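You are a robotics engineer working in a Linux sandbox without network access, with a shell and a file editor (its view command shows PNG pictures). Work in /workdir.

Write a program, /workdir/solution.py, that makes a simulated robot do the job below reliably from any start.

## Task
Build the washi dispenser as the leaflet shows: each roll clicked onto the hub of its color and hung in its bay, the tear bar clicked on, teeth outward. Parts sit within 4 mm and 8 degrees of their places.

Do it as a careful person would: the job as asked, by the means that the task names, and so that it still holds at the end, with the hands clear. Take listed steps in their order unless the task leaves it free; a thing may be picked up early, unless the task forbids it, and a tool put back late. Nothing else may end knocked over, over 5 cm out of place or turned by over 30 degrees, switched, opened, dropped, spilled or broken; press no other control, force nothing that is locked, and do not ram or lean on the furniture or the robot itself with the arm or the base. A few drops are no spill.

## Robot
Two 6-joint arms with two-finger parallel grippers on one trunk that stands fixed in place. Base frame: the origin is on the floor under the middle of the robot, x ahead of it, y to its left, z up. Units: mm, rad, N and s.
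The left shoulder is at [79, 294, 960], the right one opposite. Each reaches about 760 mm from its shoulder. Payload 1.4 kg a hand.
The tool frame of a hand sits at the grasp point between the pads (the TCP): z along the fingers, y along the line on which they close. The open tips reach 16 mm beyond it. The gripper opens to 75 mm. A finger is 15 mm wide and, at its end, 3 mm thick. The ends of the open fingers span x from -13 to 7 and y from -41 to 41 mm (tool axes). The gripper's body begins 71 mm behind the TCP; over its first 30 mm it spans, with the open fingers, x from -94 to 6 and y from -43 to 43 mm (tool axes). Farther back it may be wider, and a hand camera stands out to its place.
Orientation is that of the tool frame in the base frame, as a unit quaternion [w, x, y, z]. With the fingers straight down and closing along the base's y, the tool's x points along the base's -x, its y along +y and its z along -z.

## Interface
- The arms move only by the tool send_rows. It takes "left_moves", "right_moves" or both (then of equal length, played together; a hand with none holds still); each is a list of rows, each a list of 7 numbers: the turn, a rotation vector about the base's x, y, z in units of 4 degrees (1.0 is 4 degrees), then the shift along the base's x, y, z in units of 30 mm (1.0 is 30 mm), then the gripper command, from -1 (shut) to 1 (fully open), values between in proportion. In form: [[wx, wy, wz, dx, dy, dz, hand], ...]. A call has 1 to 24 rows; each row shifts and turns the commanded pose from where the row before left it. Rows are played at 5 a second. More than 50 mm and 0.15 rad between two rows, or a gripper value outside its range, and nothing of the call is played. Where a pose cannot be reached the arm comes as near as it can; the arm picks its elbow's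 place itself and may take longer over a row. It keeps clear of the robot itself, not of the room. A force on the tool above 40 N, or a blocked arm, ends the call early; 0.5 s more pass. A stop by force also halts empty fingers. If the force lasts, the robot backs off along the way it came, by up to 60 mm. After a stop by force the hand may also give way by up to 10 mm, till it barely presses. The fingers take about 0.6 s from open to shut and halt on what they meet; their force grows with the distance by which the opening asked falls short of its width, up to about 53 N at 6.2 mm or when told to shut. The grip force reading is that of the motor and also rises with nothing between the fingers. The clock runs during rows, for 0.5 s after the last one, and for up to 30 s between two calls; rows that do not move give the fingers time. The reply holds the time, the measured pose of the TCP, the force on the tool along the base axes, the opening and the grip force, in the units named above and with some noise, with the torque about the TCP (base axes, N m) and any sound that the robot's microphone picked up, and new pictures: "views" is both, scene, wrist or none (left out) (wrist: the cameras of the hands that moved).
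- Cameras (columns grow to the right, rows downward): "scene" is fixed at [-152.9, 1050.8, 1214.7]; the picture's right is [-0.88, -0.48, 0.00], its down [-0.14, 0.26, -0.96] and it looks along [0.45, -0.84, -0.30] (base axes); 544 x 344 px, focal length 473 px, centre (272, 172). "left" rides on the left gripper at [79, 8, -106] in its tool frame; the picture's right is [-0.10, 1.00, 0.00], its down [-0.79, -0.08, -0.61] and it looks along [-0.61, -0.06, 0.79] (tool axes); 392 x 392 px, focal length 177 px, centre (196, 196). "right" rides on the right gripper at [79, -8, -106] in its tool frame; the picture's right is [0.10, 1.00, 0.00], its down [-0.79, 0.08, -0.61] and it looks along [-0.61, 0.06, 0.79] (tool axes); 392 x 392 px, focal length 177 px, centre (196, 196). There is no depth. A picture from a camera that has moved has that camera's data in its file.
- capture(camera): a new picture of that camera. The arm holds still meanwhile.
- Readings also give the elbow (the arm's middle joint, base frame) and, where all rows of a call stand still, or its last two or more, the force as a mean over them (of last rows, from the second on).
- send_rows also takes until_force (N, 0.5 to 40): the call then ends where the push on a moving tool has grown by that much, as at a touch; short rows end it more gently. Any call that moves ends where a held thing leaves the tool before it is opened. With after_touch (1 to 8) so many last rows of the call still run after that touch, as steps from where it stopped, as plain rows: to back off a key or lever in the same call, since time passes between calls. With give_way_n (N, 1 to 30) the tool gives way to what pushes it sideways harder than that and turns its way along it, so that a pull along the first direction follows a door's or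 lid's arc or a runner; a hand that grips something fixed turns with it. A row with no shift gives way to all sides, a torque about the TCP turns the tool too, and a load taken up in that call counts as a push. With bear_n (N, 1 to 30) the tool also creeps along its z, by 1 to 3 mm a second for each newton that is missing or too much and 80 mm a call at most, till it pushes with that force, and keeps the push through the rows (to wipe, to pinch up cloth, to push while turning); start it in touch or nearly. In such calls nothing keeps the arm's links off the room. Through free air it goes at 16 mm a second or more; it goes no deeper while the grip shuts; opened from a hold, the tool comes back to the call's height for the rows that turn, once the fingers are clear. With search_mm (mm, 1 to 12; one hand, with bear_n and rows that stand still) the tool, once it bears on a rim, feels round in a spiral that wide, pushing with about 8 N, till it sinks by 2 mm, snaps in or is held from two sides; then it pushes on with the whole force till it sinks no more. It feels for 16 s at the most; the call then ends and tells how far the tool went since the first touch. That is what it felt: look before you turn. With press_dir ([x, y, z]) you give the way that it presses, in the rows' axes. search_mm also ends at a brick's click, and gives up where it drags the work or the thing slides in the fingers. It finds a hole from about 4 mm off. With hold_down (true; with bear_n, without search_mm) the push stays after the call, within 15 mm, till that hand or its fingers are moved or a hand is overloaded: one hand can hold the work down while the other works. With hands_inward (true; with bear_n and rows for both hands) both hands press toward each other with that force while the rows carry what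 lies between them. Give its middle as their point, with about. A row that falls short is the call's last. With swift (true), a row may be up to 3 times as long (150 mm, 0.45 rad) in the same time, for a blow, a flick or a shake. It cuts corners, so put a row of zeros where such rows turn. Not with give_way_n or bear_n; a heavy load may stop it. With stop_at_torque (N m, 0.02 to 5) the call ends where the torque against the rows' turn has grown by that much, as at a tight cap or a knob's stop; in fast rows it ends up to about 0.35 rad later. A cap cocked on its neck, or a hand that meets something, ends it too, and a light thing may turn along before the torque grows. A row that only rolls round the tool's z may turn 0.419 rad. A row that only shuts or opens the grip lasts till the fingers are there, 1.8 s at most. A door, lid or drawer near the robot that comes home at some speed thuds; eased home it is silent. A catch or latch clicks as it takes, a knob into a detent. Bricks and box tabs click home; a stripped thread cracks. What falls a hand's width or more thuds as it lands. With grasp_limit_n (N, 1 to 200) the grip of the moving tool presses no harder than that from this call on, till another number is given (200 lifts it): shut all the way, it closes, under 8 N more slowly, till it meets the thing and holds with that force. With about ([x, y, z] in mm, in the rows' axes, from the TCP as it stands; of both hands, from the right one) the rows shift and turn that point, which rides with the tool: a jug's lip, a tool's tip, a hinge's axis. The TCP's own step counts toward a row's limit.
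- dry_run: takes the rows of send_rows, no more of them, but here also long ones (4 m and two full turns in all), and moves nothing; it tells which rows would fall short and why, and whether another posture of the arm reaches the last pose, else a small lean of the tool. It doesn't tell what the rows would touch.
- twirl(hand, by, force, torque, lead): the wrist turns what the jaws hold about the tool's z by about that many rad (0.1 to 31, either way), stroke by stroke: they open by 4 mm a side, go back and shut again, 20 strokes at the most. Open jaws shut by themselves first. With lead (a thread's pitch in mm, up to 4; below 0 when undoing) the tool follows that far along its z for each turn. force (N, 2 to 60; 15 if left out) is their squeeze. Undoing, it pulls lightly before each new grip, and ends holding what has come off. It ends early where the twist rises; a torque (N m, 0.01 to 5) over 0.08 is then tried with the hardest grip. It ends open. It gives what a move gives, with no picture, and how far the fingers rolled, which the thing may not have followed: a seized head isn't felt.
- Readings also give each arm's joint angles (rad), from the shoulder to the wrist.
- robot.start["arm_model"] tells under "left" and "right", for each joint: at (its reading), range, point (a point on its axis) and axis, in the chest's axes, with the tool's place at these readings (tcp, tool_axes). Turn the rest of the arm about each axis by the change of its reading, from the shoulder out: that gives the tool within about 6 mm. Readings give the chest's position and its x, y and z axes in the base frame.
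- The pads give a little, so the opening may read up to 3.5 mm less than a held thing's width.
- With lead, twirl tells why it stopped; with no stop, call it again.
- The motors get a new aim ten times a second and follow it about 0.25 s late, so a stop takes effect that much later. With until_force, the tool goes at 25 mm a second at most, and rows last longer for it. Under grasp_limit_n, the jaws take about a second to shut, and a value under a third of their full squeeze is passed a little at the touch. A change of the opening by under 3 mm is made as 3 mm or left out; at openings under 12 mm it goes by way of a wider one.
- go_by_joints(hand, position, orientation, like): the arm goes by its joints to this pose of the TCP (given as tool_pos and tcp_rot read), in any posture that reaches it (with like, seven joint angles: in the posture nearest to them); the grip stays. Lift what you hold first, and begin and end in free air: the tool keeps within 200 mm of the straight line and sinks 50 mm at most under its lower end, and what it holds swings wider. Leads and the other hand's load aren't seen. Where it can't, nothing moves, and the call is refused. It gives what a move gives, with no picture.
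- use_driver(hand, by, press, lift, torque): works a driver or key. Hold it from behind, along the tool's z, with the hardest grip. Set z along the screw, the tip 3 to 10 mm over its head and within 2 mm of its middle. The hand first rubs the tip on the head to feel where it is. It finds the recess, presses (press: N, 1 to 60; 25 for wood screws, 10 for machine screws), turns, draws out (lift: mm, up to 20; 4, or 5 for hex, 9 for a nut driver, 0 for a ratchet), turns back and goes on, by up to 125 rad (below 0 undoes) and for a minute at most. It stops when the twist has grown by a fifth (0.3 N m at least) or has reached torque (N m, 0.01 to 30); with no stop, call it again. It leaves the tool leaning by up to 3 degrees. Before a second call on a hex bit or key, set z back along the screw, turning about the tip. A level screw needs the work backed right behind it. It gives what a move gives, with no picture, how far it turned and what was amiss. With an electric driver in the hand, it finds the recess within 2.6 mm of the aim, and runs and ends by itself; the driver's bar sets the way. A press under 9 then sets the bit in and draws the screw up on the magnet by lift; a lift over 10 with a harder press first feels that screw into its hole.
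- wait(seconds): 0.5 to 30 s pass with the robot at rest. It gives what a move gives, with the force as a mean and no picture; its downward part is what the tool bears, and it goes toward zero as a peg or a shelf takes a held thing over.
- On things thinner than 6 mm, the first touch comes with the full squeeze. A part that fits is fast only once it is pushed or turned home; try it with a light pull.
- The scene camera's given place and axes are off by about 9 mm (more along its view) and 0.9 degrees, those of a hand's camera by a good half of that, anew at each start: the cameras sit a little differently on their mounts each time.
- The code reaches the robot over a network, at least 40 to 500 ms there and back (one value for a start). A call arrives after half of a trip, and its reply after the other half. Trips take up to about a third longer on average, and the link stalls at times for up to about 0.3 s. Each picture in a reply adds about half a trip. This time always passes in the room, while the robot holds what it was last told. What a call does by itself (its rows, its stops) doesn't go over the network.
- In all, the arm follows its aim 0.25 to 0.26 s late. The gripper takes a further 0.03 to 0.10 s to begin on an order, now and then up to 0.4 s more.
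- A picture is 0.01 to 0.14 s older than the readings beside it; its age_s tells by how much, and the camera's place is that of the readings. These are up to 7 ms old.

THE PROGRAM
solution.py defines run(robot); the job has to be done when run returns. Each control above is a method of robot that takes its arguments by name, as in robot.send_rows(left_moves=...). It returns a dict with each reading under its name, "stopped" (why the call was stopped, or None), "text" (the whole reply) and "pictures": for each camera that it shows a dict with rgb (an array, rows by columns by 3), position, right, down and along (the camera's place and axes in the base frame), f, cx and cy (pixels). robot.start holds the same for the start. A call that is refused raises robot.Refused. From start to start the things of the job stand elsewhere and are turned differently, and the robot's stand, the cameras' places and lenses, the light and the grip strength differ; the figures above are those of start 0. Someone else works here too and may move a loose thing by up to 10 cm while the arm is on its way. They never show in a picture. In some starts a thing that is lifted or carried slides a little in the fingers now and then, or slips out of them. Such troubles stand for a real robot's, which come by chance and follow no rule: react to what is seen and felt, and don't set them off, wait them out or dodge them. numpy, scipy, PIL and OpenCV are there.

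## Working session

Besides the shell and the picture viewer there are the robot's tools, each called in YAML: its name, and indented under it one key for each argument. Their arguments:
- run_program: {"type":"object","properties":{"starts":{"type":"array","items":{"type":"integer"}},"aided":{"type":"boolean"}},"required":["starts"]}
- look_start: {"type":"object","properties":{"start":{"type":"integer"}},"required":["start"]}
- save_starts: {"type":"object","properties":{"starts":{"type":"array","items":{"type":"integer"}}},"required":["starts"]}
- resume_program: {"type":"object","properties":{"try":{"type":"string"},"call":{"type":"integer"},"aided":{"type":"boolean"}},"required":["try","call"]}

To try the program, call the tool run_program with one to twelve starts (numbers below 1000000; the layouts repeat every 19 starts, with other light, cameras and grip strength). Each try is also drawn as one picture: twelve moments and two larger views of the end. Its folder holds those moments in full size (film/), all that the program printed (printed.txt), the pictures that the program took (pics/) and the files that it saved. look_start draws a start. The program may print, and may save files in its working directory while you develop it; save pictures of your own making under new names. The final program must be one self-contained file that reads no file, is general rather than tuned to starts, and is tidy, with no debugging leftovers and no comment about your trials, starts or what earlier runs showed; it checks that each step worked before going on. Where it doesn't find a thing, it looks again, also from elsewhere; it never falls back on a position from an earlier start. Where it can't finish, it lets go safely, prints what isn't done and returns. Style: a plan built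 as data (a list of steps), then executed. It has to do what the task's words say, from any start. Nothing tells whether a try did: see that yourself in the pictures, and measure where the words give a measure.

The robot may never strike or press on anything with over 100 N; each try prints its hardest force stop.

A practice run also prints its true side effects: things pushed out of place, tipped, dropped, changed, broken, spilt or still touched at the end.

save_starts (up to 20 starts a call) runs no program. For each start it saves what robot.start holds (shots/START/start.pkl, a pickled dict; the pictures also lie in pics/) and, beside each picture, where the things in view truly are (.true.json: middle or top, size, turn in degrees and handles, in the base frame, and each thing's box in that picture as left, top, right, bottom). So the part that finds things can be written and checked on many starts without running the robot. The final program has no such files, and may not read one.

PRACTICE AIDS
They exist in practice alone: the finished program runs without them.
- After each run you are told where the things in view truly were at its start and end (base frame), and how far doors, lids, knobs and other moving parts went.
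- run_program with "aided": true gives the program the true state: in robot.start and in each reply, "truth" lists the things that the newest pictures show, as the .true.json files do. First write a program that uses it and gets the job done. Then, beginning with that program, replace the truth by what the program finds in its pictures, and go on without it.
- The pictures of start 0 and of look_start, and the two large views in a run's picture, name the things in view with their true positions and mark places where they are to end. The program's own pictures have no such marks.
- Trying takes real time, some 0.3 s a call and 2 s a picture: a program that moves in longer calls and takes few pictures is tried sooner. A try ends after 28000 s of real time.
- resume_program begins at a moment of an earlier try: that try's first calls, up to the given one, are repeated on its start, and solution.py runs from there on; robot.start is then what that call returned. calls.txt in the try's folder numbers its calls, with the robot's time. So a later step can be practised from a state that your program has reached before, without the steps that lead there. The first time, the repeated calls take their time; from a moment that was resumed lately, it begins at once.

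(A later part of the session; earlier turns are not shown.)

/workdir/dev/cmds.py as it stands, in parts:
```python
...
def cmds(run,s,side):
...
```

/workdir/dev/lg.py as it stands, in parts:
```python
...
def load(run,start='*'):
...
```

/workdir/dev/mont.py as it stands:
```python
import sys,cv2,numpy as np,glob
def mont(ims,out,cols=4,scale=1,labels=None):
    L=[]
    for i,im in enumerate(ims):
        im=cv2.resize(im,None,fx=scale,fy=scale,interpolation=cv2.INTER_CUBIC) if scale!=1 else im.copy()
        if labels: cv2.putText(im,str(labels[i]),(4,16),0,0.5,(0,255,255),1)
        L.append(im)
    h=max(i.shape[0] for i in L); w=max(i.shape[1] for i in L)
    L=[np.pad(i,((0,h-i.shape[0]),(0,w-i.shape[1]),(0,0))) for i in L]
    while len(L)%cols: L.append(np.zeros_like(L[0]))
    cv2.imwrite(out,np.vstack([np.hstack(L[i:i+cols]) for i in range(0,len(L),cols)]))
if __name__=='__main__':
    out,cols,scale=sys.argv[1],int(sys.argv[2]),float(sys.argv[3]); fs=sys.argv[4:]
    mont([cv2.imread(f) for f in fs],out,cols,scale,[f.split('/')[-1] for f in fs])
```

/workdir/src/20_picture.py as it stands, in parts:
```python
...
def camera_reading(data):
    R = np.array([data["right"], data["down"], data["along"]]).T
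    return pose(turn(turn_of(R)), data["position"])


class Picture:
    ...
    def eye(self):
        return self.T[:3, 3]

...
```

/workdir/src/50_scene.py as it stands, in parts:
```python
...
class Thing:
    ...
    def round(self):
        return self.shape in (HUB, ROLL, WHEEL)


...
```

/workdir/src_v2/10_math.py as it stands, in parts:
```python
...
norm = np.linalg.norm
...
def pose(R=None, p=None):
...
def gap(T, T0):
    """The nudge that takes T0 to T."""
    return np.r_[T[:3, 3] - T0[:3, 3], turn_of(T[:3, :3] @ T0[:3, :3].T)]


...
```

```bash
cd /workdir && cat src/10_math.py src/20_picture.py; cat dev/rec.py
```

```text
import copy
import functools
import itertools
from collections import Counter, namedtuple

import cv2
import numpy as np
from scipy.ndimage import gaussian_filter1d
from scipy.optimize import least_squares
from scipy.spatial import ConvexHull
from scipy.spatial.distance import cdist
from scipy.spatial.transform import Rotation

X, Y, Z = np.eye(3)
inv = np.linalg.inv
norm = np.linalg.norm


class Trouble(Exception):
    """A step did not work out; the caller looks again and retries or gives up."""


# ---------------------------------------------------------------- poses

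def unit(v):
    return v / (norm(v, axis=-1, keepdims=True) + 1e-12)


def turn(v):
    """Rotation matrices of rotation vectors."""
    v = np.asarray(v, float)
    return cv2.Rodrigues(v)[0] if v.ndim == 1 else Rotation.from_rotvec(v).as_matrix()


def turn_of(R):
    return Rotation.from_matrix(R).as_rotvec()


def about(axis, degrees):
    return turn(axis * np.radians(degrees))


def pose(R=None, p=None):
    T = np.eye(4)
    if R is not None:
        T[:3, :3] = R
    if p is not None:
        T[:3, 3] = p
    return T


def apply(T, P):
    return np.asarray(P, float) @ T[:3, :3].T + T[:3, 3]


def apply_all(poses, P):
    poses = np.asarray(poses)
    return P @ poses[:, :3, :3].transpose(0, 2, 1) + poses[:, None, :3, 3]


def shifted(T, d):
    return pose(T[:3, :3], T[:3, 3] + d)


def nudged(T, d):
    """T shifted by d[:3] and turned about its own origin by d[3:], both in world axes."""
    return pose(turn(d[3:]) @ T[:3, :3], T[:3, 3] + d[:3])


def gap(T, T0):
    """The nudge that takes T0 to T."""
    return np.r_[T[:3, 3] - T0[:3, 3], turn_of(T[:3, :3] @ T0[:3, :3].T)]


def spread(mm, degrees):
    return np.array([mm] * 3 + [np.radians(degrees)] * 3)


def angle_about(axis, a, b):
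    """Signed angle from a to b as seen along the axis."""
    along = (a * axis).sum(-1) * (b * axis).sum(-1)
    return np.arctan2((np.cross(a, b) * axis).sum(-1), (a * b).sum(-1) - along)


def heading(v):
    return np.degrees(np.arctan2(v[1], v[0]))


def wrap(degrees):
    return (degrees + 180) % 360 - 180


def aim(yaw, lean=0.0, side=0.0):
    """Hand orientation: camera behind the heading yaw, fingers leaning ahead by lean."""
    return about(Z, yaw) @ about(Y, -lean) @ about(X, side) @ np.diag([-1.0, 1.0, -1.0])


def with_axis(axis, p):
    """A pose at p whose z is the given axis."""
    axis = unit(np.asarray(axis, float))
    x = unit(np.cross(Y if abs(axis[1]) < 0.9 else X, axis))
    return pose(np.c_[x, np.cross(axis, x), axis], p)


# ---------------------------------------------------------------- kinematics

class Chain:
    """One arm's six joints in the base frame, as the robot describes them."""

    JOINTS = [0, 1, 3, 4, 5, 6]

    def __init__(self, start, side):
        model = start["arm_model"][side]
        chest = pose(np.array(start["chest axes"]).T, start["chest position"])
        self.at = np.array(model["at"])[self.JOINTS]
        self.limits = np.array(model["range"])[self.JOINTS]
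        self.points = apply(chest, np.array(model["point"])[self.JOINTS])
        self.axes = unit(np.array(model["axis"])[self.JOINTS] @ chest[:3, :3].T)
        R = turn(turn_of(chest[:3, :3] @ np.array(model["tool_axes"]).T))
        self.tool = pose(R, apply(chest, model["tcp"]))
        p, a = self.points, self.axes
        self.wrist = p[5] + a[5] * ((p[4] - p[5]) @ a[5])

    def forward(self, q):
        """The tool's pose, and the joints' points and axes."""
        T, points, axes = np.eye(4), [], []
        for p, a, angle in zip(self.points, self.axes, q - self.at):
            points.append(T[:3, :3] @ p + T[:3, 3])
            axes.append(T[:3, :3] @ a)
            R = turn(a * angle)
            T = T @ pose(R, p - R @ p)
        return T @ self.tool, np.array(points), np.array(axes)

    def inverse(self, T):
        """Joint angles for a stack of poses, and how far each is from any limit or the trunk (rad)."""
        p, a = self.points, self.axes
        n = a[1]

        def spin(axis, angle, v):
            return np.einsum("nij,nj->ni", turn(axis * angle[:, None]), v + np.zeros((len(T), 3)))

        D = T @ inv(self.tool)
        wrist = D[:, :3, :3] @ self.wrist + D[:, :3, 3]
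        from_trunk = np.hypot(wrist[:, 0], np.maximum(np.abs(wrist[:, 1]) - 150, 0)) / 200 - 1
        t0 = angle_about(a[0], self.wrist - p[0], wrist - p[0])
        wrist = spin(a[0], -t0, wrist - p[0]) + p[0]
        roll_axis = spin(a[0], -t0, D[:, :3, :3] @ a[5])
        pitch = angle_about(n, np.cross(n, a[5]), np.cross(n, roll_axis))
        t4 = angle_about(a[4], a[5], spin(n, -pitch, roll_axis))
        rest = spin(a[4], -t4, spin(n, -pitch, spin(a[0], -t0, D[:, :3, :3] @ a[4])))
        t5 = angle_about(a[5], a[4], rest)
        reach = wrist + spin(n, pitch, p[3] - self.wrist) - p[1]
        upper, fore = p[2] - p[1], p[3] - p[2]
        cos = ((reach ** 2).sum(1) - upper @ upper - fore @ fore) / (2 * norm(upper) * norm(fore))
        bend = angle_about(n, upper, fore)
        t2 = np.sign(bend) * np.arccos(np.clip(cos, -1, 1)) - bend
        t1 = angle_about(n, upper + spin(n, t2, fore), reach)
        turns = np.c_[t0, t1, t2 * (a[2] @ n), (pitch - t1 - t2) * (a[3] @ n), t4, t5]
        middle = self.limits.mean(1)
        q = (self.at + turns - middle + np.pi) % (2 * np.pi) - np.pi + middle
        room = np.minimum(q - self.limits[:, 0], self.limits[:, 1] - q).min(1)
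        stretch = np.arccos(np.clip(cos, -1, 1)) - 0.3 - np.maximum(cos - 1, 0)
        return q, np.min([room, stretch, from_trunk], 0)

    def weight_torques(self, q):
        """Rough gravity torque on each joint (N m); the joints sag in proportion."""
        T, p, a = self.forward(q)
        centres = np.array([(p[1] + p[2]) / 2, (p[2] + p[3]) / 2, p[4], p[5], apply(T, [-40, 0, -90])])
        load = np.array([1.2, 1.0, 0.4, 0.4, 0.7]) * 9.81e-3 * np.triu(np.ones((6, 6)))[:, 1:]
        lever = load @ centres - load.sum(1)[:, None] * p
        return a[:, 1] * lever[:, 0] - a[:, 0] * lever[:, 1]


# ---------------------------------------------------------------- pictures and the mat

MAT = np.array([170.0, 340.0])       # half sizes; the world frame is the middle of the mat's top
GRID = np.array([150.0, 320.0])      # half sizes of the printed grid
MAT_HEIGHT = 748.0
HUES = {"pink": (312, 356, 0.18), "yellow": (40.5, 70, 0.38), "green": (85, 172, 0.18),
        "purple": (248, 308, 0.18), "red": (348, 378, 0.45), "wood": (18, 44, 0.25)}   # from, to, least saturation


def read_at(image, uv, how=cv2.INTER_LINEAR):
    uv = np.asarray(uv, np.float32)
    flat = uv.reshape(-1, 2)
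    rows = np.pad(flat, ((0, -len(flat) % 512 + 512), (0, 0))).reshape(-1, 512, 2)
    out = cv2.remap(image, rows, None, how, borderMode=cv2.BORDER_REPLICATE)
    return out.reshape(-1, *image.shape[2:])[:len(flat)].reshape(uv.shape[:-1] + image.shape[2:])


def camera_reading(data):
    R = np.array([data["right"], data["down"], data["along"]]).T
    return pose(turn(turn_of(R)), data["position"])


class Picture:
    """A camera picture with the camera's pose T in the world frame."""

    def __init__(self, data, T, arm=None):
        if arm:
            self.mount, self.width, self.held, self.hold = arm.mount, arm.width, arm.held, arm.hold
        self.rgb = np.ascontiguousarray(data["rgb"], np.uint8)
        self.f, self.c = data["f"], np.array([data["cx"], data["cy"]]) - 0.5
        self.size = np.array(self.rgb.shape[1::-1])
        self.T, self.located, self.masks = T, False, {}
        self.tone = (self.rgb.astype(np.float32) / 255) ** 1.5
        self.soft = cv2.GaussianBlur(self.rgb.astype(np.float32), (0, 0), 0.7)
        r, g, b = np.moveaxis(self.soft, 2, 0)
        self.blue = (b - r > 0.15 * (b + r + 10)) & (g > 1.15 * r) & (b > 1.05 * g)

    @property
    def eye(self):
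        return self.T[:3, 3]

    @property
    def tool(self):
        return self.T @ inv(self.mount)

    def mask(self, colour):
        if colour not in self.masks:
            hue, saturation, value = np.moveaxis(cv2.cvtColor(self.soft / 255, cv2.COLOR_RGB2HSV), 2, 0)
            low, high, least = HUES[colour]
            self.masks[colour] = ((hue - low) % 360 < high - low) & (saturation > least) & (value > 0.09)
        return self.masks[colour]

    def nearness(self, colour):
        """One on and beside the colour's area, and little farther away."""
        if ("near", colour) not in self.masks:
            away = cv2.distanceTransform((~self.mask(colour)).astype(np.uint8), cv2.DIST_L2, 3).clip(0, 20)
            self.masks["near", colour] = 0.08 + 0.92 * np.exp(-(away / 2.2) ** 2)
        return self.masks["near", colour]

    def placed(self, T):
        """The same picture with its camera's pose given in another frame."""
        other = copy.copy(self)
        other.T = T
        return other

    def project(self, P):
        Q = (np.asarray(P, float) - self.eye) @ self.T[:3, :3]
        return Q[..., :2] / np.maximum(Q[..., 2:], 1.0) * self.f + self.c

    def rays(self, uv):
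        d = (np.asarray(uv, float) - self.c) / self.f
        return np.concatenate([d, np.ones(d.shape[:-1] + (1,))], -1) @ self.T[:3, :3].T

    def on_plane(self, uv, z=0.0):
        d = self.rays(uv)
        return self.eye + d * (z - self.eye[2]) / np.minimum(d[..., 2:], -1e-3)

    def inside(self, uv, border=3):
        return ((uv > border) & (uv < self.size - 1 - border)).all(-1)

    def pixels(self):
        return np.dstack(np.meshgrid(np.arange(self.size[0]), np.arange(self.size[1])))

    def homography(self, T):
        K = np.array([[self.f, 0, self.c[0]], [0, self.f, self.c[1]], [0, 0, 1]])
        return K @ inv(T)[:3][:, [0, 1, 3]]


class MatFinder:
    """Finds a picture's camera pose from the mat's outline and its printed grid.

    A mark is a pixel known to lie on the line where one world axis has a given value."""

    def __init__(self, pic):
        self.pic = pic
        self.pure = cv2.erode(pic.blue.astype(np.uint8), np.ones((5, 5))).astype(np.float32)
        level = np.log(pic.rgb.sum(2, dtype=np.float32) + 30)
        mean = cv2.GaussianBlur(level * self.pure, (0, 0), 2.5)
        mean /= cv2.GaussianBlur(self.pure, (0, 0), 2.5) + 1e-4
        self.ridges = np.clip(level - mean, -0.1, 0.15) * self.pure

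    def outline(self, margin):
        """Pixels, with normals, where the blue area's hull meets the table."""
        pic = self.pic
        near = (np.abs(pic.on_plane(pic.pixels())[..., :2]) < MAT + margin).all(2)
        mask = cv2.morphologyEx((pic.blue & near).astype(np.uint8), cv2.MORPH_OPEN, np.ones((3, 3)))
        found = cv2.findContours(mask, cv2.RETR_EXTERNAL, cv2.CHAIN_APPROX_NONE)[0]
        found = [c for c in found if cv2.contourArea(c) > 300]
        if not found:
            return np.zeros((0, 2)), np.zeros((0, 2))
        hull = cv2.convexHull(np.vstack(found))
        P = np.vstack(found)[::2, 0].astype(float)
        P = P[[cv2.pointPolygonTest(hull, (u, v), True) < 2 for u, v in P]]
        warmth = pic.soft[..., 0] - pic.soft[..., 2]
        smooth = cv2.GaussianBlur(warmth, (0, 0), 1.5)
        N = unit(read_at(np.dstack([cv2.Sobel(smooth, -1, 1, 0), cv2.Sobel(smooth, -1, 0, 1)]), P))
        Q = P[:, None] + np.arange(-2.5, 3.51, 0.25)[:, None] * N[:, None]
        profile = read_at(warmth, Q)
        half = (profile[:, :1] + profile[:, -1:]) / 2
        offset = 0.25 * np.clip((half - profile) / 4 + 0.5, 0, 1).sum(1) - 2.3
        keep = pic.inside(Q, 1).all(1) & (profile[:, -1] > 15)
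        return (P + offset[:, None] * N)[keep], N[keep]

    def outline_marks(self, P, N, sigma):
        W = self.pic.on_plane(P)
        along = self.pic.on_plane(P + N[:, ::-1] * [-1, 1]) - W
        axis = (np.abs(along[:, 0]) > np.abs(along[:, 1])).astype(int)
        return np.c_[P, axis, np.sign(W[np.arange(len(W)), axis]) * MAT[axis], np.full(len(P), sigma)]

    def grid_marks(self, period, length):
        """One mark for each stretch of each grid line, from the picture seen from straight above."""
        pic, half = self.pic, GRID + 10
        H = pic.homography(pic.T) @ np.array([[0.5, 0, -half[0]], [0, 0.5, -half[1]], [0, 0, 1]])
        coords = [np.arange(-h, h, 0.5) for h in half]
        size = (len(coords[0]), len(coords[1]))
        seen = H[2, 0] * np.arange(size[0]) + H[2, 1] * np.arange(size[1])[:, None] + H[2, 2] > 20
        seen &= (np.abs(coords[0]) < GRID[0] + 5) & (np.abs(coords[1]) < GRID[1] + 5)[:, None]
        ridges, pure = (cv2.warpPerspective(im, H, size, flags=cv2.INTER_LINEAR | cv2.WARP_INVERSE_MAP) * seen
                        for im in (self.ridges, self.pure))
        marks, n, reach = [], 2 * length, int(2 * min(0.45 * period, 9.5))
        for axis, lines in enumerate([np.arange(-GRID[0], GRID[0] + 1, period), np.arange(GRID[1], -GRID[1] - 1, -period)]):
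            bands = size[1 - axis] // n
            value, weight = ((im.T if axis else im)[:bands * n].reshape(bands, n, -1) for im in (ridges, pure))
            total = weight.sum(1) + 1e-3
            middle = (weight * coords[1 - axis][:bands * n].reshape(bands, n, 1)).sum(1) / total
            column = (2 * (lines + half[axis])).astype(int)
            window = gaussian_filter1d(value.sum(1) / total, 1.2, axis=1)[:, column[:, None] + np.arange(-reach, reach + 1)]
            best = np.clip(window.argmax(2), 1, 2 * reach - 1)
            a, b, c = (np.take_along_axis(window, (best + o)[..., None], 2)[..., 0] for o in (-1, 0, 1))
            offset = 0.5 * (best - reach + 0.5 * (a - c) / np.minimum(a - 2 * b + c, -1e-9))
            band, line = np.nonzero((b > 0.012) & (b > a) & (b > c) & (total[:, column] > n / 2))
            W = np.zeros((len(band), 3))
            W[:, axis], W[:, 1 - axis] = lines[line] + offset[band, line], middle[band, column[line]]
            sigma = np.clip(0.02 / b[band, line], 0.3, 2) * (1 if period == 10 else 2)
            marks.append(np.c_[pic.project(W), np.full(len(W), axis), lines[line], sigma])
        return np.vstack(marks)

    def misses(self, T, marks):
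        H = inv(self.pic.homography(T))
        line = H[marks[:, 2].astype(int)] - marks[:, 3:4] * H[2]
        return ((line[:, :2] * marks[:, :2]).sum(1) + line[:, 2]) / norm(line[:, :2], axis=1)

    def settle(self, marks, guess, doubt, scale):
        """Moves the camera to fit the marks; returns the information matrix of its pose."""
        steps = spread(0.01, 0.005)
        for _ in range(3):
            T = self.pic.T
            r = self.misses(T, marks)
            J = np.array([self.misses(nudged(T, d), marks) - r for d in np.diag(steps)]).T / steps
            w = 1 / (1 + (r / scale) ** 2) ** 2 / marks[:, 4] ** 2
            info = J.T @ (J * w[:, None]) + np.diag(doubt ** -2)
            self.pic.T = nudged(T, -np.linalg.solve(info, J.T @ (w * r) + gap(T, guess) / doubt ** 2))
        return info

    def locate(self, doubt):
        """Refines the picture's pose from a guess that is good to about doubt; None if it can't."""
        guess, rough = self.pic.T, doubt[0] > 4
        P, N = self.outline(70 if rough else 25)
        stages = [(50, 30, 6), (50, 30, 3), (50, 30, 1.5), (10, 20, 1), (10, 20, 0.6)]
        if rough and len(P):
            for scale in (40, 20, 10, 5, 2):
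                self.settle(self.outline_marks(P, N, max(2, scale / 2)), guess, doubt, scale)
        for period, length, scale in stages:
            grid = self.grid_marks(period, length)
            info = self.settle(np.r_[grid, self.outline_marks(P, N, 2.0)], guess, doubt, scale)
        hits = np.abs(self.misses(self.pic.T, grid)) < 0.5
        plausible = (np.abs(gap(self.pic.T, guess)) < 4 * doubt).all()
        if doubt[0] > 10:
            border = self.outline_marks(P, N, 2.0)
            met = border[np.abs(self.misses(self.pic.T, border)) < 1.5, 2]
            plausible &= min(np.sum(met == 0), np.sum(met == 1)) > 12
        if hits.sum() < 40 or hits.mean() < 0.7 or not plausible:
            self.pic.T = guess
            return None
        self.pic.located = True
        return info


def rough_mat_place(start):
    """Where the mat's middle lies in the base frame, from the blue in the first pictures."""
    xs, ys = np.arange(100, 900, 5.0), np.arange(-750, 750, 5.0)
    W = np.dstack(np.meshgrid(xs, ys, indexing="ij") + (np.full((len(xs), len(ys)), MAT_HEIGHT),))
    votes = np.zeros(W.shape[:2], np.float32)
    for data in start["pictures"].values():
        pic = Picture(data, camera_reading(data))
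        wood = (pic.soft[..., 0] > 1.15 * pic.soft[..., 2]) & (pic.soft[..., 0] > 70)
        uv = pic.project(W)
        votes += read_at(pic.blue - 0.7 * wood.astype(np.float32), uv) * pic.inside(uv)
    score = cv2.blur(votes, (int(MAT[1] * 0.4), int(MAT[0] * 0.4)))
    return W[np.unravel_index(score.argmax(), score.shape)]


# ---- development recorder
import pickle as _pk, traceback as _tb
np.set_printoptions(precision=2, suppress=True, linewidth=200)
_LOG = []
class _Rec:
    def __init__(s, r):
        s._r = r; s.start = r.start; s.Refused = r.Refused; _LOG.append(('start', {}, r.start))
    def __getattr__(s, name):
        f = getattr(s._r, name)
        def g(**kw):
            r = f(**kw); _LOG.append((name, kw, r))
            extra = {k: v for k, v in r.items() if v is not None and not any(w in k for w in ('tool_pos', 'tcp_rot', 'wrist_', '_width', 'grip_force', 'joint angles', 'elbow', 'chest', 'time_s', 'text', 'pictures', 'truth', 'mean force', 'mean torque', 'joints allow', 'taken'))}
            if extra: dbg('EXTRA', extra)
            return r
        return g
_out = open('dbg.txt', 'w')
def dbg(*a): print('c%d' % sum(not n.startswith('note') for n, _, _ in _LOG[1:]), *a, file=_out, flush=True)
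def note(tag, **kw): _LOG.append(('note:' + tag, kw, {}))
_look = Arm.look
def _look2(s, *a, **k):
    pic = _look(s, *a, **k); note('pic', side=s.side, T=pic.T, located=pic.located, mount=s.mount, reading=s.reading, width=s.width, model=s.model, to_base=s.to_base, things=[(t.name, t.T) for b in _B for t in b.things]); return pic
Arm.look = _look2
_B = []
_init = Bench.__init__
def _init2(s, r): _init(s, r); _B.append(s)
Bench.__init__ = _init2
_run = run
def run(robot):
    try: _run(_Rec(robot))
    except Exception: dbg(_tb.format_exc()); print(_tb.format_exc()[-300:])
    finally: _pk.dump(_LOG, open('log.pkl', 'wb'))
```

```bash
cd /workdir && ls runs | tail -5; ls runs/019* | head -30; cat dev/lg.py | head -80; cat dev/cmds.py; cat dev/catch.py
```

```text
019_start27
019_start28
019_start29
019_start30
019_start38
runs/019_start20:
calls.txt
dbg.txt
film
film.png
log.pkl
pics
printed.txt
solution.py

runs/019_start21:
calls.txt
dbg.txt
film
film.png
log.pkl
pics
printed.txt
solution.py

runs/019_start22:
calls.txt
dbg.txt
film
film.png
log.pkl
pics
printed.txt
solution.py

import pickle,sys,glob
sys.path.insert(0,'/workdir/dev')
from mont import mont
for _f in sorted(glob.glob('/workdir/src/*.py')): exec(compile(open(_f).read(),_f,'exec'))
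def dbg(*a): print(*a)
def note(*a,**k): pass
np.set_printoptions(precision=2,suppress=True,linewidth=200)
def load(run,start='*'):
    d=glob.glob(f'/workdir/runs/{run:03d}_start{start}')[0]
    log=pickle.load(open(d+'/log.pkl','rb')); P=[]; data=None; ncall=0; tr=None
    for n,kw,r in log:
        if n=='start': st=r
        elif not n.startswith('note'): ncall+=1
        if r.get('pictures'): data=r['pictures']; tr=r.get('truth')
        if n=='note:pic':
            d_=data[kw['side']] if kw['side'] in data else st['pictures'][kw['side']]
            P.append(dict(kw,data=d_,call=ncall,truth=tr))
    return log,P
def mk(p):
    pic=Picture(p['data'],p['T']); pic.located=p['located']; pic.width=p['width']; pic.mount=p['mount']; pic.side=p['side']; pic.held=pic.hold=None; return pic
def sheet(P,idx,out='/workdir/tmp/a.png',cols=5,scale=0.8,rows=(0,280)):
    mont([P[i]['data']['rgb'][rows[0]:rows[1],:,::-1] for i in idx],out,cols,scale,[f"{i} c{P[i]['call']} {P[i]['side'][0]} {'' if P[i]['located'] else 'NOLOC'}" for i in idx])

def truth_world(log,tr=None):
    allt=[t for n,kw,r in log for t in (r.get('truth') or [])]
    M=[t for t in allt if t['name']=='blue work mat'][0]; H=[t for t in allt if t['name']=='hub holder']
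    yaw=M['yaw']+90
    if H: yaw=heading(np.array(H[0]['centre'])-M['centre'])-heading([40,205])
    Mi=inv(pose(about(Z,yaw),M['centre'][:2]+[748]))
    return {t['name']:(apply(Mi,t['centre']),t.get('yaw',0)-yaw,t.get('tilt',0)) for t in (tr or allt)}
def relocate(P):
    out=[]
    for p in P:
        pic=mk(p)
        if not pic.located: MatFinder(pic).locate(spread(8,2))
        out.append(pic)
    return out
def overlay(pic,items,z=None,size=400,pad=8):
    uvs=[pic.project(apply(T,sh.outline(apply(inv(T),pic.eye))[:,:3])) for sh,T in items]; uv=np.vstack(uvs); uv=uv[pic.inside(uv,0)]
    if len(uv)==0: return np.zeros((10,10,3),np.uint8)
    x0,y0=(uv.min(0)-pad).clip(0).astype(int); x1,y1=(uv.max(0)+pad).astype(int); im=(255*(pic.rgb[y0:y1,x0:x1,::-1]/255.)**0.75).astype(np.uint8)
    z=z or size/max(im.shape[:2]); im=cv2.resize(im,None,fx=z,fy=z,interpolation=cv2.INTER_CUBIC)
    for u,v in uv: cv2.circle(im,(int(((u-x0+.5)*z-.5)*16),int(((v-y0+.5)*z-.5)*16)),14,(255,255,0),-1,cv2.LINE_AA,4)
    return im
import inspect
def tune(make,free,sets,reaches=(2,1.5,1,1,1,1),**par):
    """sets: list of (pics, T, doubt, others). Joint fit of shape parameters and poses."""
    par={**{k:v.default for k,v in inspect.signature(make).parameters.items()},**par}; Ts=[s[1] for s in sets]; nf=len(free)
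    for reach in reaches:
        sh=make(**par); alt=[make(**{**par,k:par[k]+1e-4}) for k in free]; A=[];B=[];S=[]
        for i,(pics,_,doubt,others) in enumerate(sets):
            T=Ts[i]
            for pic in pics:
                eye=apply(inv(T),pic.eye); E=Sight(Thing('','',sh),pics,others).outline(pic,T)
                def raw(s):
                    h=s.hides; s.hides=lambda P,e:np.zeros(len(P),bool); o=s.outline(eye); del s.hides; return o
                full=raw(sh); key={tuple(r):j for j,r in enumerate(full)}
                W=apply(T,E[:,:3]); E=E[pic.inside(pic.project(W),4)&((W-pic.eye)@pic.T[:3,2]>15)]
                if not len(E): continue
                idx=[key[tuple(r)] for r in E]; rows=edge_rows(pic,E,T,reach); J=np.zeros((len(E),nf+6*len(sets))); J[:,nf+6*i:nf+6*i+6]=rows[:,:6]
                for k,a in enumerate(alt):
                    r=raw(a)
                    if len(r)==len(full): J[:,k]=(((r[idx,:3]-E[:,:3])/1e-4@T[:3,:3].T)*rows[:,:3]).sum(1)
                    else: print('count changed',free[k])
                A.append(J);B.append(rows[:,6]);S.append(rows[:,7])
        A=np.vstack(A);B=np.concatenate(B);S=np.concatenate(S); pr=np.diag(np.concatenate([np.full(nf,2.)]+[s[2] for s in sets])**-2.); x=np.zeros(A.shape[1])
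        for sc in (reach,reach/2,reach/3,reach/3):
            w=10*S/(1+((B-A@x)/sc)**2)**2; x=np.linalg.solve(A.T@(A*w[:,None])+pr,A.T@(w*B))
        for k,n in enumerate(free): par[n]+=x[k]
        Ts=[nudged(T,x[nf+6*i:nf+6*i+6]) for i,T in enumerate(Ts)]
    print(make.__name__,{k:round(float(par[k]),2) for k in free},'support %.2f'%np.mean(S/(1+((B-A@x)/.6)**2)))
    return make(**par),Ts
def bench_at(log,P,i):
    class R: start=log[0][2]
    b=Bench(R)
    for a in b.arms:
        p=[p for p in P[:i+1] if p['side']==a.side][-1]; a.model=p['model']; a.reading=p['reading']
    T=dict(P[i]['things'])
    for t in b.things: t.T=T.get(t.name)
    return b
exec(open('/workdir/dev/lg.py').read())
def cmds(run,s,side):
    log,P=load(run,s); st=log[0][2]; ch=Chain(st,side)
    def rd(r):
        w,x,y,z=r[side+'_tcp_rot']; return pose(Rotation.from_quat([x,y,z,w]).as_matrix(),r[side+'_tool_pos'])
    C=rd(st); out=[]; c=0
    for n,kw,r in log[1:]:
        if n.startswith('note'): continue
        c+=1
        if n=='send_rows' and side+'_moves' in kw:
            for row in kw[side+'_moves']: C=nudged(C,np.r_[np.array(row[3:6])*30,np.radians(4)*np.array(row[:3])])
            if r['stopped']: C=rd(r)
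            out.append((c,len(kw[side+'_moves']),C,rd(r),r))
        elif n=='capture' and kw['camera']==side:
            nom=inv(rd(st))@camera_reading(st['pictures'][side]); out.append((c,0,C,camera_reading(r['pictures'][side])@inv(nom),r))
    return out,ch
if __name__=='__main__':
    out,ch=cmds(int(sys.argv[1]),sys.argv[2],sys.argv[3]); sel=[o for o in out if int(sys.argv[4])<=o[0]<=int(sys.argv[5])]
    qc=ch.inverse(np.array([o[2] for o in sel]))[0]; qr=ch.inverse(np.array([o[3] for o in sel]))[0]; m=qr[3:].mean(0)
    for o,a,b in zip(sel,qc,qr): print(o[0],o[1],'cmd',' '.join('%5.1f'%v for v in 1000*(a-m)),' rd',' '.join('%5.1f'%v for v in 1000*(b-m)),' xyz',(o[3][:3,3]-np.mean([x[3][:3,3] for x in sel[3:]],0)).round(1))
import sys,re,glob,numpy as np
from collections import Counter
for d in sorted(glob.glob('/workdir/runs/%s_start*'%sys.argv[1])):
    L=open(d+'/dbg.txt',errors='ignore').read().split('\n'); out=[]; name=None
    for l in L:
        if ' goal ' in l:
            w=l.split(); out.append([w[2][0]+('W' if 'on its' in l else w[3][0]),0,0])
        if ' miss ' in l: out[-1][1]+=1
        if 'CATCH' in l: out[-1][2]+=1
    print(d[-7:],' '.join('%s:%d%s'%(n,m,'!%d'%c if c else '') for n,m,c in out))
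```

```bash
cd /workdir && cat src/65_grips.py
```

```text
# ---------------------------------------------------------------- grips

# tool: the hand's pose in the thing's frame; hold: the thing's pose in the hand once the fingers have closed
Grip = namedtuple("Grip", "tool hold width opening cost")
SPINS = np.array([pose(about(Z, a)) for a in range(0, 360, 15)])
LEANS = (-10, 0, 10, 20, 30, 37)
GOOD_REACH = 0.12   # rad left in every joint
SHUT = 2.0          # opening of empty fingers that push
UNFIT = -50         # any merit below this rules an option out


def grip_at(R, point, width, cost, skew=0):
    """The pads at a point, 5 mm behind the tips. A skew grip turns the thing into line as it closes."""
    square, tool = (pose(S, np.asarray(point, float) - S @ [-1.0, 0, TIP - 5]) for S in (R, about(Z, skew) @ R))
    return Grip(tool, inv(square), width, min(FULL_OPENING, width + 17 + 0.9 * abs(skew)), cost)


def turned(grip, T):
    return grip._replace(tool=T @ grip.tool, hold=grip.hold @ inv(T))


def spun(thing, grips):
    return [turned(grip, spin) for grip in grips for spin in SPINS] if thing.round else grips


def tip_drop(lean):
    """How far the tips' lowest corner lies under the pads."""
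    return 5 * np.cos(np.radians(lean)) + 7 * abs(np.sin(np.radians(lean)))


def rim_grips(width, lowest):
    return [grip_at(aim(0, lean), Z * (lowest + tip_drop(lean)), width, ((lean - 8) / 18) ** 2) for lean in LEANS]


def face_grips(width, radius, cost):
    """By both faces, with the tips at this radius."""
    return [grip_at(R @ aim(0), R @ Z * (radius + 5), width, cost) for R in (about(X, 90), about(X, -90))]


def bar_grips(skews):
    return [grip_at(aim(yaw, lean), (x, -1.6, 1.3 + tip_drop(lean)), 17.2,
                    ((lean - 5) / 18) ** 2 + (x / 30) ** 2 + abs(skew) / 4, skew)
            for x in (-50, -25, 0, 25, 50) for lean in (*LEANS, 44) for yaw in (0, 180) for skew in skews]


def stand_grips():
    """By the rail, or by the horn of a divider."""
    rail = [(yaw, RAIL + [x, 0, -5], 14.0) for yaw in (0, 180) for x in (-30, 0, 30)]
    horns = [(yaw, np.array([x, AXLE[1] + y, DIVIDER_TOP - 6]), 10.0)
             for yaw in (90, -90) for x in BAY_PITCH * np.arange(-2, 3) for y in (-12.5, 12.5)]
    return [grip_at(aim(yaw, lean), point, width, (lean / 30) ** 2 + norm(point) / 60)
            for yaw, point, width in rail + horns for lean in (0, 15, 30, 42)]


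FROM_ABOVE = {HUB: rim_grips(28.2, -5), ROLL: rim_grips(44, -5.3), WHEEL: rim_grips(44, -5.3), BAR: bar_grips([0])}
ON_EDGE = face_grips(19, 10, 0) + face_grips(18, 14, 3)
OTHERWISE = {HUB: [turned(grip, FLIP) for grip in rim_grips(37, 2)] + face_grips(19, 9, 0),
             ROLL: face_grips(15, 13, 0),
             WHEEL: [turned(grip, FLIP) for grip in rim_grips(44, -5.3)] + ON_EDGE,
             BAR: bar_grips([-45, -30, -15, 15, 30, 45])}


def all_grips(thing):
    return FROM_ABOVE[thing.shape] + OTHERWISE[thing.shape]


def merit(room, clear=9):
    """Zero for ample room in the joints and around the hand; minus infinity out of reach."""
    good = -3 * (1 - np.clip(room / 0.3, 0, 1)) ** 2 - 3 * (1 - np.clip(clear / 7, 0, 1)) ** 2
    return np.where(room > 0.04, good, -np.inf)


def apart(first, first_opening, second, second_opening):
    """The room between two hands at these poses, beyond a safe margin."""
    rooms = []
    for T, a, b in ((inv(second) @ first, first_opening, second_opening), (inv(first) @ second, second_opening, first_opening)):
        points = hand(round(a)).skin
        rooms.append((hand(round(b)).distance(apply(T, points)) - np.interp(points[:, 2], (-70, 0), (8, 1.5))).min())
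    return min(rooms)


class Planner:
    """Chooses grips, goals and places; moves nothing."""

    def __init__(self, bench):
        self.bench = bench
        self.chance, self.variety = np.random.default_rng(0), 0      # after a failure, other choices get a turn

    def rate(self, arm, tools, opening, without, along_fingers=False, least=-1.5):
        """How well the hand can come to each of these poses, straight down or along its fingers."""
        tools = np.array(tools)
        ways = np.array([[backed(T, d) if along_fingers else raised(T, d) for d in (0, 12, 40)] for T in tools])
        room = arm.room(ways[:, ::2].reshape(-1, 4, 4)).reshape(-1, 2).min(1)
        clear, ok = np.full(len(tools), -9.0), room > 0.04
        if ok.any():
            clear[ok] = self.bench.clearance(arm, ways[ok].reshape(-1, 4, 4), opening, without,
                                             partner=False, slack=6).reshape(-1, 3).min(1)
        eyes = (arm.to_base @ tools @ arm.mount)[:, :3, 3]
        return merit(room, clear) - 100 * ((eyes[:, 0] < 215) | (clear < least))

    def best_goal(self, arm, thing, hold, width, goals, onto=None):
        """The best of the thing's goal poses for this hold, the earlier ones preferred, and its merit."""
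        poses = (np.array(goals)[:, None] @ (SPINS if thing.round else SPINS[:1])).reshape(-1, 4, 4)
        rating = self.rate(arm, poses @ inv(hold), width + 8, (thing, onto), least=1 if thing.shape is WHEEL else -1.5)
        rating -= np.repeat(np.arange(len(goals)), len(poses) // len(goals)) * 0.7
        return poses[rating.argmax()], rating.max()

    def ready_grips(self, thing, goals, onto):
        """For each arm, the grips by which it can take the thing to a goal."""
        grips = ON_EDGE if thing.shape is WHEEL else FROM_ABOVE[thing.shape]
        rated = {arm: [g._replace(cost=g.cost - self.best_goal(arm, thing, g.hold, g.width, goals, onto)[1]) for g in grips]
                 for arm in self.bench.arms}
        limit = min(-UNFIT, 2.2 + min(g.cost for some in rated.values() for g in some))
        dbg('ready', thing.name, [(arm.side, [round(float(g.cost), 1) for g in some if g.cost < limit][:8]) for arm, some in rated.items()])
        return {arm: [g for g in some if g.cost < limit] for arm, some in rated.items()}

    def choose(self, thing, offers):
        """The arm and grip that best suit the thing where it lies."""
        options, without = [(UNFIT, None, None)], [] if thing is self.bench.stand else [thing]
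        for arm, grips in offers.items():
            grips = spun(thing, grips)
            for opening in {grip.opening for grip in grips}:
                some = [grip for grip in grips if grip.opening == opening]
                rating = self.rate(arm, [thing.T @ grip.tool for grip in some], opening, without, along_fingers=True)
                rating += self.variety * self.chance.random(len(some))
                options += [(r - grip.cost, arm, grip) for r, grip in zip(rating, some)]
        for rating, arm, grip in sorted(options, key=lambda option: -option[0]):
            closed = thing.T @ grip.tool @ grip.hold if arm else thing.T
            if np.allclose(closed, thing.T) or self.bench.room_around(
                    apply(closed, thing.shape.skin), self.bench.lying([thing])).min() > 3:
                break
        dbg('choose', thing.name, round(rating, 2), arm and (arm.side, round(grip.cost, 1), grip.width, grip.opening, grip.tool[:3, 2], grip.tool[:3, 3]))
        return arm, grip

    def dragging_way(self, thing):
        """An arm and two poses of its shut fingers that push the thing from behind into more room, toward the mat's middle."""
        bench, best = self.bench, (UNFIT, None, None, None)
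        skin, others = apply(thing.T, thing.shape.skin), bench.lying([thing])
        if thing.round:
            pushes = [(about(Z, angle) @ X, 0) for angle in range(0, 360, 30)]
        else:
            pushes = [(thing.T[:3, 1] * sign, along) for sign in (-1, 1) for along in (-45, -25, 0, 25, 45)]
        for arm, (d, along) in itertools.product(bench.arms, pushes):
            free = [bench.room_around(skin + d * by, others).min() for by in (0, -abs(along) / 3, 15, 30, 45)]
            if min(free[1:]) < min(free[0], 3):
                continue
            behind = thing.p + along * thing.T[:3, 0] - d * (((thing.p - skin) @ d).max() + 13)
            grips = [grip_at(aim(arm.radial(behind) + swing, lean), [*behind[:2], 1.5 + tip_drop(lean)], 0, (lean / 30) ** 2)
                     for swing in (-30, -15, 0, 15, 30) for lean in (0, 15, 30, 37, 44)]
            starts, ends = [g.tool for g in grips], [shifted(g.tool, d * 48) for g in grips]
            rating = self.rate(arm, starts, SHUT, ()) + self.rate(arm, ends, SHUT, [thing]) - [g.cost for g in grips]
            rating += free[-1] / 10 - abs(along) / 30 - 3 * d @ unit(thing.p * [1, 0.5, 0])
            i = rating.argmax()
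            best = max(best, (rating[i], arm, starts[i], ends[i]), key=lambda option: option[0])
        dbg('drag', thing.name, round(best[0], 2), best[1] and (best[1].side, best[2][:3, 3], best[3][:3, 3], best[2][:3, 2]))
        return best[1:]

    def resting_place(self, arm, takers):
        """A free place on the mat where this hand can set its load upright and one of the takers can pick it up."""
        thing, bench = arm.held, self.bench
        floor = -thing.shape.bounds[0, 2]
        spots = [pose(about(Z, yaw), p) for p in box(range(-140, 121, 20), range(-240, 241, 20), (floor,))
                 for yaw in ([0] if thing.round else range(0, 360, 15))]
        outline = circle(22, 8 - floor)[::4, :3] if thing.round else line((-75, -2, 8), (75, -2, 8), 12)[:, :3]
        free = bench.room_around(apply_all(spots, outline), bench.lying()).min(1)
        spots, free = np.array(spots)[free > 14], free[free > 14]
        spins = SPINS[::2] if thing.round else SPINS[:1]

        def reach(who, tools):
            room = who.room((spots[:, None, None] @ spins[:, None] @ np.array(tools)).reshape(-1, 4, 4))
            return merit(room.reshape(len(spots), -1, len(tools)).max(1))

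        onward = np.full(len(spots), -np.inf)
        for taker, grips in takers.items():
            grips = sorted(grips, key=lambda grip: grip.cost)[:8]
            if grips and len(spots):
                onward = np.maximum(onward, (reach(taker, [g.tool for g in grips]) - [g.cost for g in grips]).max(1))
        if not np.isfinite(onward).any():
            return None
        rating = onward + reach(arm, [inv(arm.hold)])[:, 0] + free / 8 - norm(spots[:, :2, 3] - arm.tool[:2, 3], axis=1) / 500
        best = UNFIT, None
        for i in np.argsort(-rating)[:25]:
            if rating[i] > best[0]:
                goal, own = self.best_goal(arm, thing, arm.hold, arm.width, [spots[i]])
                theirs = max(self.rate(taker, [spots[i] @ g.tool for g in spun(thing, grips[:8])], grips[0].opening, (), True).max()
                             for taker, grips in takers.items() if grips)
                best = max(best, (rating[i] + own + theirs, goal), key=lambda option: option[0])
        dbg('rest', thing.name, round(best[0], 2), best[1] is not None and best[1][:3, 3])
        return best[1]

    def meeting_place(self, giver, grips):
        """Where the load is best held out to the other hand, and which of the grips that one takes."""
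        bench, taker, first = self.bench, self.bench.other(giver), inv(giver.hold)
        grips, width = spun(giver.held, grips), giver.width
        room = [min([apart(first, width, backed(g.tool, d), g.opening) for d in (0, 15, 35)]
                    + [apart(backed(first, d), width + 10, g.tool, g.width) for d in (0, 15, 35)]) for g in grips]
        grips = [grip._replace(cost=grip.cost + 2 * max(0, 1 - r / 4)) for grip, r in zip(grips, room) if r > 0]
        places = self.chance.uniform((-130, -160, 55), (90, 160, 150), (6000, 3))
        turns = Rotation.from_quat(self.chance.normal(size=(40000, 4))).as_matrix()
        options = []
        for grip in sorted(grips, key=lambda grip: grip.cost)[:24]:
            pointing = np.maximum((turns @ first[:3, 2])[:, 2], (turns @ grip.tool[:3, 2])[:, 2])
            some = turns[pointing < -0.3][:len(places)]
            poses = np.tile(np.eye(4), (len(some), 1, 1))
            poses[:, :3, :3], poses[:, :3, 3] = some, places[:len(some)]
            poses = poses[giver.room(poses @ first) > 0.1] if len(poses) else poses
            if len(poses):
                room = np.min([giver.room(poses @ first), giver.room(poses @ backed(first, 45)),
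                               taker.room(poses @ grip.tool), taker.room(poses @ backed(grip.tool, 50))], 0)
                rating = merit(room) - poses[:, 2, 3] / 60 - grip.cost
                options += [(rating[i], poses[i], grip) for i in np.argsort(-rating)[:60] if rating[i] > UNFIT]
        for rating, T, grip in sorted(options, key=lambda option: -option[0]):
            ways = ((giver, [T @ first], width + 10, (giver.held, giver.hold)),
                    (taker, [T @ grip.tool, T @ backed(grip.tool, 50)], grip.opening, None))
            if all(bench.clearance(arm, poses, opening, load=load, partner=False).min() > 10
                   and (arm.to_base @ poses[-1] @ arm.mount)[0, 3] > 215 for arm, poses, opening, load in ways):
                dbg('pass', len(grips), len(options), round(rating, 2), T[:3, 3], 'axis', T[:3, 2], 'giver', (T @ first)[:3, 2], 'taker', (T @ grip.tool)[:3, 2])
                return T, grip
        return None, None

    def stand_room(self, places):
        """For each place of the stand, the least room in the joints for hanging the wheels and fitting the bar."""
        bench = self.bench
        hanger = max(bench.arms, key=lambda arm: norm(arm.shoulder - bench.holder.p))

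        def room(arms, home, tools):
            poses = (places[:, None] @ home @ np.array(tools)).reshape(-1, 4, 4)
            return np.max([arm.room(poses).reshape(len(places), -1).max(1) for arm in arms], 0)

        upright = [g.tool for g in spun(bench.hubs[COLOURS[0]], face_grips(19, 10, 0)) if g.tool[0, 2] > 0.95]
        central = [g.tool for g in FROM_ABOVE[BAR] if g.cost < 1.5]
        return np.min([room([hanger], home, upright) if part.round else room(bench.arms, home, central)
                       for part, home in bench.homes.items() if not bench.at_home(part) or not part.round], 0)

    def leaves_free(self, place, part, margin=0):
        """Whether a hand could get at the part with the finished dispenser at this place."""
        bench, dispenser = copy.copy(self.bench), Thing("dispenser", "wood", DISPENSER)
        if bench.bearer(part) or STAND.distance(apply(inv(bench.stand.T), part.p[None]))[0] < 15 or norm(part.p - place[:3, 3]) > 260:
            return True
        dispenser.T = shifted(place, margin * unit((part.p - place[:3, 3]) * [1, 1, 0]))
        bench.things = [dispenser, bench.holder, bench.bar] + [
            thing for thing in bench.things if part.round and thing.round and not bench.at_home(thing)]
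        return Planner(bench).choose(part, {arm: all_grips(part) for arm in bench.arms})[0] is not None

    def better_stand_place(self, arm, grip, parts, least_room):
        """A free place for the stand, near by, with the work on it in reach and the way to these parts open."""
        bench, now = self.bench, self.bench.stand.T
        moves = box(range(-240, 241, 15), range(-240, 241, 15), range(-90, 91, 15))
        places = np.tile(now, (len(moves), 1, 1))
        places[:, :3, :3] = turn(Z * np.radians(moves[:, 2:])) @ now[:3, :3]
        places[:, :2, 3] += moves[:, :2]
        footprint = apply_all(places, box(np.linspace(-71, 71, 7), np.linspace(-50, 50, 5), (7,)))
        ok = (np.abs(footprint[..., :2]) < MAT).all((1, 2)) & (arm.room(places @ grip.tool) > 0.15)
        places, moves = places[ok], moves[ok]
        others = bench.lying([bench.stand, *filter(bench.at_home, bench.homes)])
        free = bench.room_around(footprint[ok], others).min(1)
        places, moves, free = places[free > 12], moves[free > 12], free[free > 12]
        if not len(places):
            return None
        room = np.minimum(self.stand_room(places), 0.25)
        rating = np.where(room > least_room, 1000 * room + 6 * free - norm(moves, axis=1) / 2, -np.inf)
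        for _ in range(40):
            i = rating.argmax()
            if np.isinf(rating[i]):
                break
            if self.rate(arm, [places[i] @ grip.tool], grip.opening, [bench.stand, *bench.homes])[0] > UNFIT and all(
                    self.leaves_free(places[i], part, 10) for part in parts):
                dbg('stand to', moves[i], room[i], free[i])
                return places[i]
            rating[np.abs(moves - moves[i]).max(1) < 16] = -np.inf
        return None
```

```bash
cd /workdir && cat > dev/capk.py <<'EOF'
exec(open('/workdir/dev/cmds.py').read().split("if __name__")[0])
for s in ('22','20','25'):
    log,P=load(19,s)
    caps=[r for n,kw,r in log if n=='capture']
    print(s,[k for k in caps[0].keys()]); print(caps[0]['text'][:600])
    print({k:v for k,v in caps[0]['pictures'][list(caps[0]['pictures'])[0]].items() if k!='rgb'})
    sr=[r for n,kw,r in log if n=='send_rows'][3]; print(list(sr.keys()))
    break
EOF
python3 dev/capk.py
```

```text
22 ['stopped', 'text', 'taken', 'pictures']
taken
{'position': array([ 308.1,  208.8, 1040.7]), 'right': array([0.43, 0.9 , 0.  ]), 'down': array([ 0.72, -0.34,  0.61]), 'along': array([ 0.55, -0.26, -0.79]), 'f': 177.4, 'cx': 196.0, 'cy': 196.0, 'age_s': 0.107}
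['stopped', 'text', 'time_s', 'left_tool_pos', 'left_tcp_rot', 'left_wrist_force', 'left_mean force', 'left_wrist_torque', 'left_width', 'left_grip_force', 'left_joint angles', 'left_elbow', 'right_tool_pos', 'right_tcp_rot', 'right_wrist_force', 'right_mean force', 'right_wrist_torque', 'right_width', 'right_grip_force', 'right_joint angles', 'right_elbow', "left joints allow a turn about the tool's z of", 'chest position', 'chest axes', 'pictures']
```

```bash
cd /workdir && cat > dev/capk.py <<'EOF'
exec(open('/workdir/dev/cmds.py').read().split("if __name__")[0])
for s in ('22','20','25','28','29','21'):
    log,P=load(19,s); st=log[0][2]
    for side in ('left','right'):
        def rd(r):
            w,x,y,z=r[side+'_tcp_rot']; return pose(Rotation.from_quat([x,y,z,w]).as_matrix(),r[side+'_tool_pos'])
        own=last=st; D=[]; Rs=[]; Cs=[]; st_=[]
        for n,kw,r in log[1:]:
            if n=='send_rows':
                last=r
                if side+'_moves' in kw: own=r
            if n=='capture' and kw['camera']==side:
                Rs.append(rd(own)); Cs.append(camera_reading(r['pictures'][side])); st_.append(norm(gap(rd(own),rd(last))[:3]))
        Rs=np.array(Rs); Cs=np.array(Cs)
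        A=np.concatenate([Rs[:,:3,:3],np.tile(np.eye(3),(len(Rs),1,1))],2).reshape(-1,6); b=(Cs[:,:3,3]-Rs[:,:3,3]).ravel()
        x=np.linalg.lstsq(A,b,rcond=None)[0]; res=norm((b-A@x).reshape(-1,3),axis=1)
        print(s,side,len(Rs),'mount',x[:3],'off',x[3:],'res pct',np.percentile(res,[50,90,99,100]),'stale max',np.max(st_).round(2))
EOF
python3 dev/capk.py
```

```text
22 left 172 mount [  79.51    7.78 -106.34] off [ 0.33 -0.75  0.46] res pct [0.26 0.45 0.79 0.85] stale max 0.87
22 right 72 mount [  79.53   -7.74 -106.36] off [-0.27  0.5   0.21] res pct [0.3  0.44 0.61 0.71] stale max 0.22
20 left 84 mount [  79.48    7.86 -106.41] off [ 0.81 -0.25  0.37] res pct [0.26 0.52 0.83 1.07] stale max 0.0
20 right 85 mount [  79.54   -7.79 -106.38] off [-0.59  0.07  0.18] res pct [0.31 0.45 0.65 0.69] stale max 0.47
25 left 74 mount [  79.47    7.82 -106.35] off [-0.82 -0.2   0.43] res pct [0.31 0.59 0.97 0.99] stale max 0.0
25 right 86 mount [  79.56   -7.76 -106.25] off [0.56 0.16 0.27] res pct [0.27 0.47 0.7  0.85] stale max 0.24
28 left 100 mount [  79.51    7.78 -106.2 ] off [-0.68 -0.28  0.55] res pct [0.28 0.46 0.58 0.9 ] stale max 0.0
28 right 62 mount [  79.49   -7.75 -106.29] off [0.47 0.25 0.23] res pct [0.3  0.53 1.05 1.56] stale max 0.14
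29 left 86 mount [  79.51    7.84 -106.36] off [0.13 0.7  0.39] res pct [0.29 0.45 0.96 1.36] stale max 0.0
29 right 65 mount [  79.55   -7.72 -106.33] off [ 0.04 -0.57  0.2 ] res pct [0.26 0.47 0.84 1.39] stale max 0.59
21 left 87 mount [  79.5     7.8  -106.38] off [0.79 0.17 0.42] res pct [0.26 0.47 0.61 0.76] stale max 0.0
21 right 68 mount [  79.55   -7.8  -106.33] off [-0.5  -0.17  0.23] res pct [0.28 0.46 0.61 0.62] stale max 0.5
```

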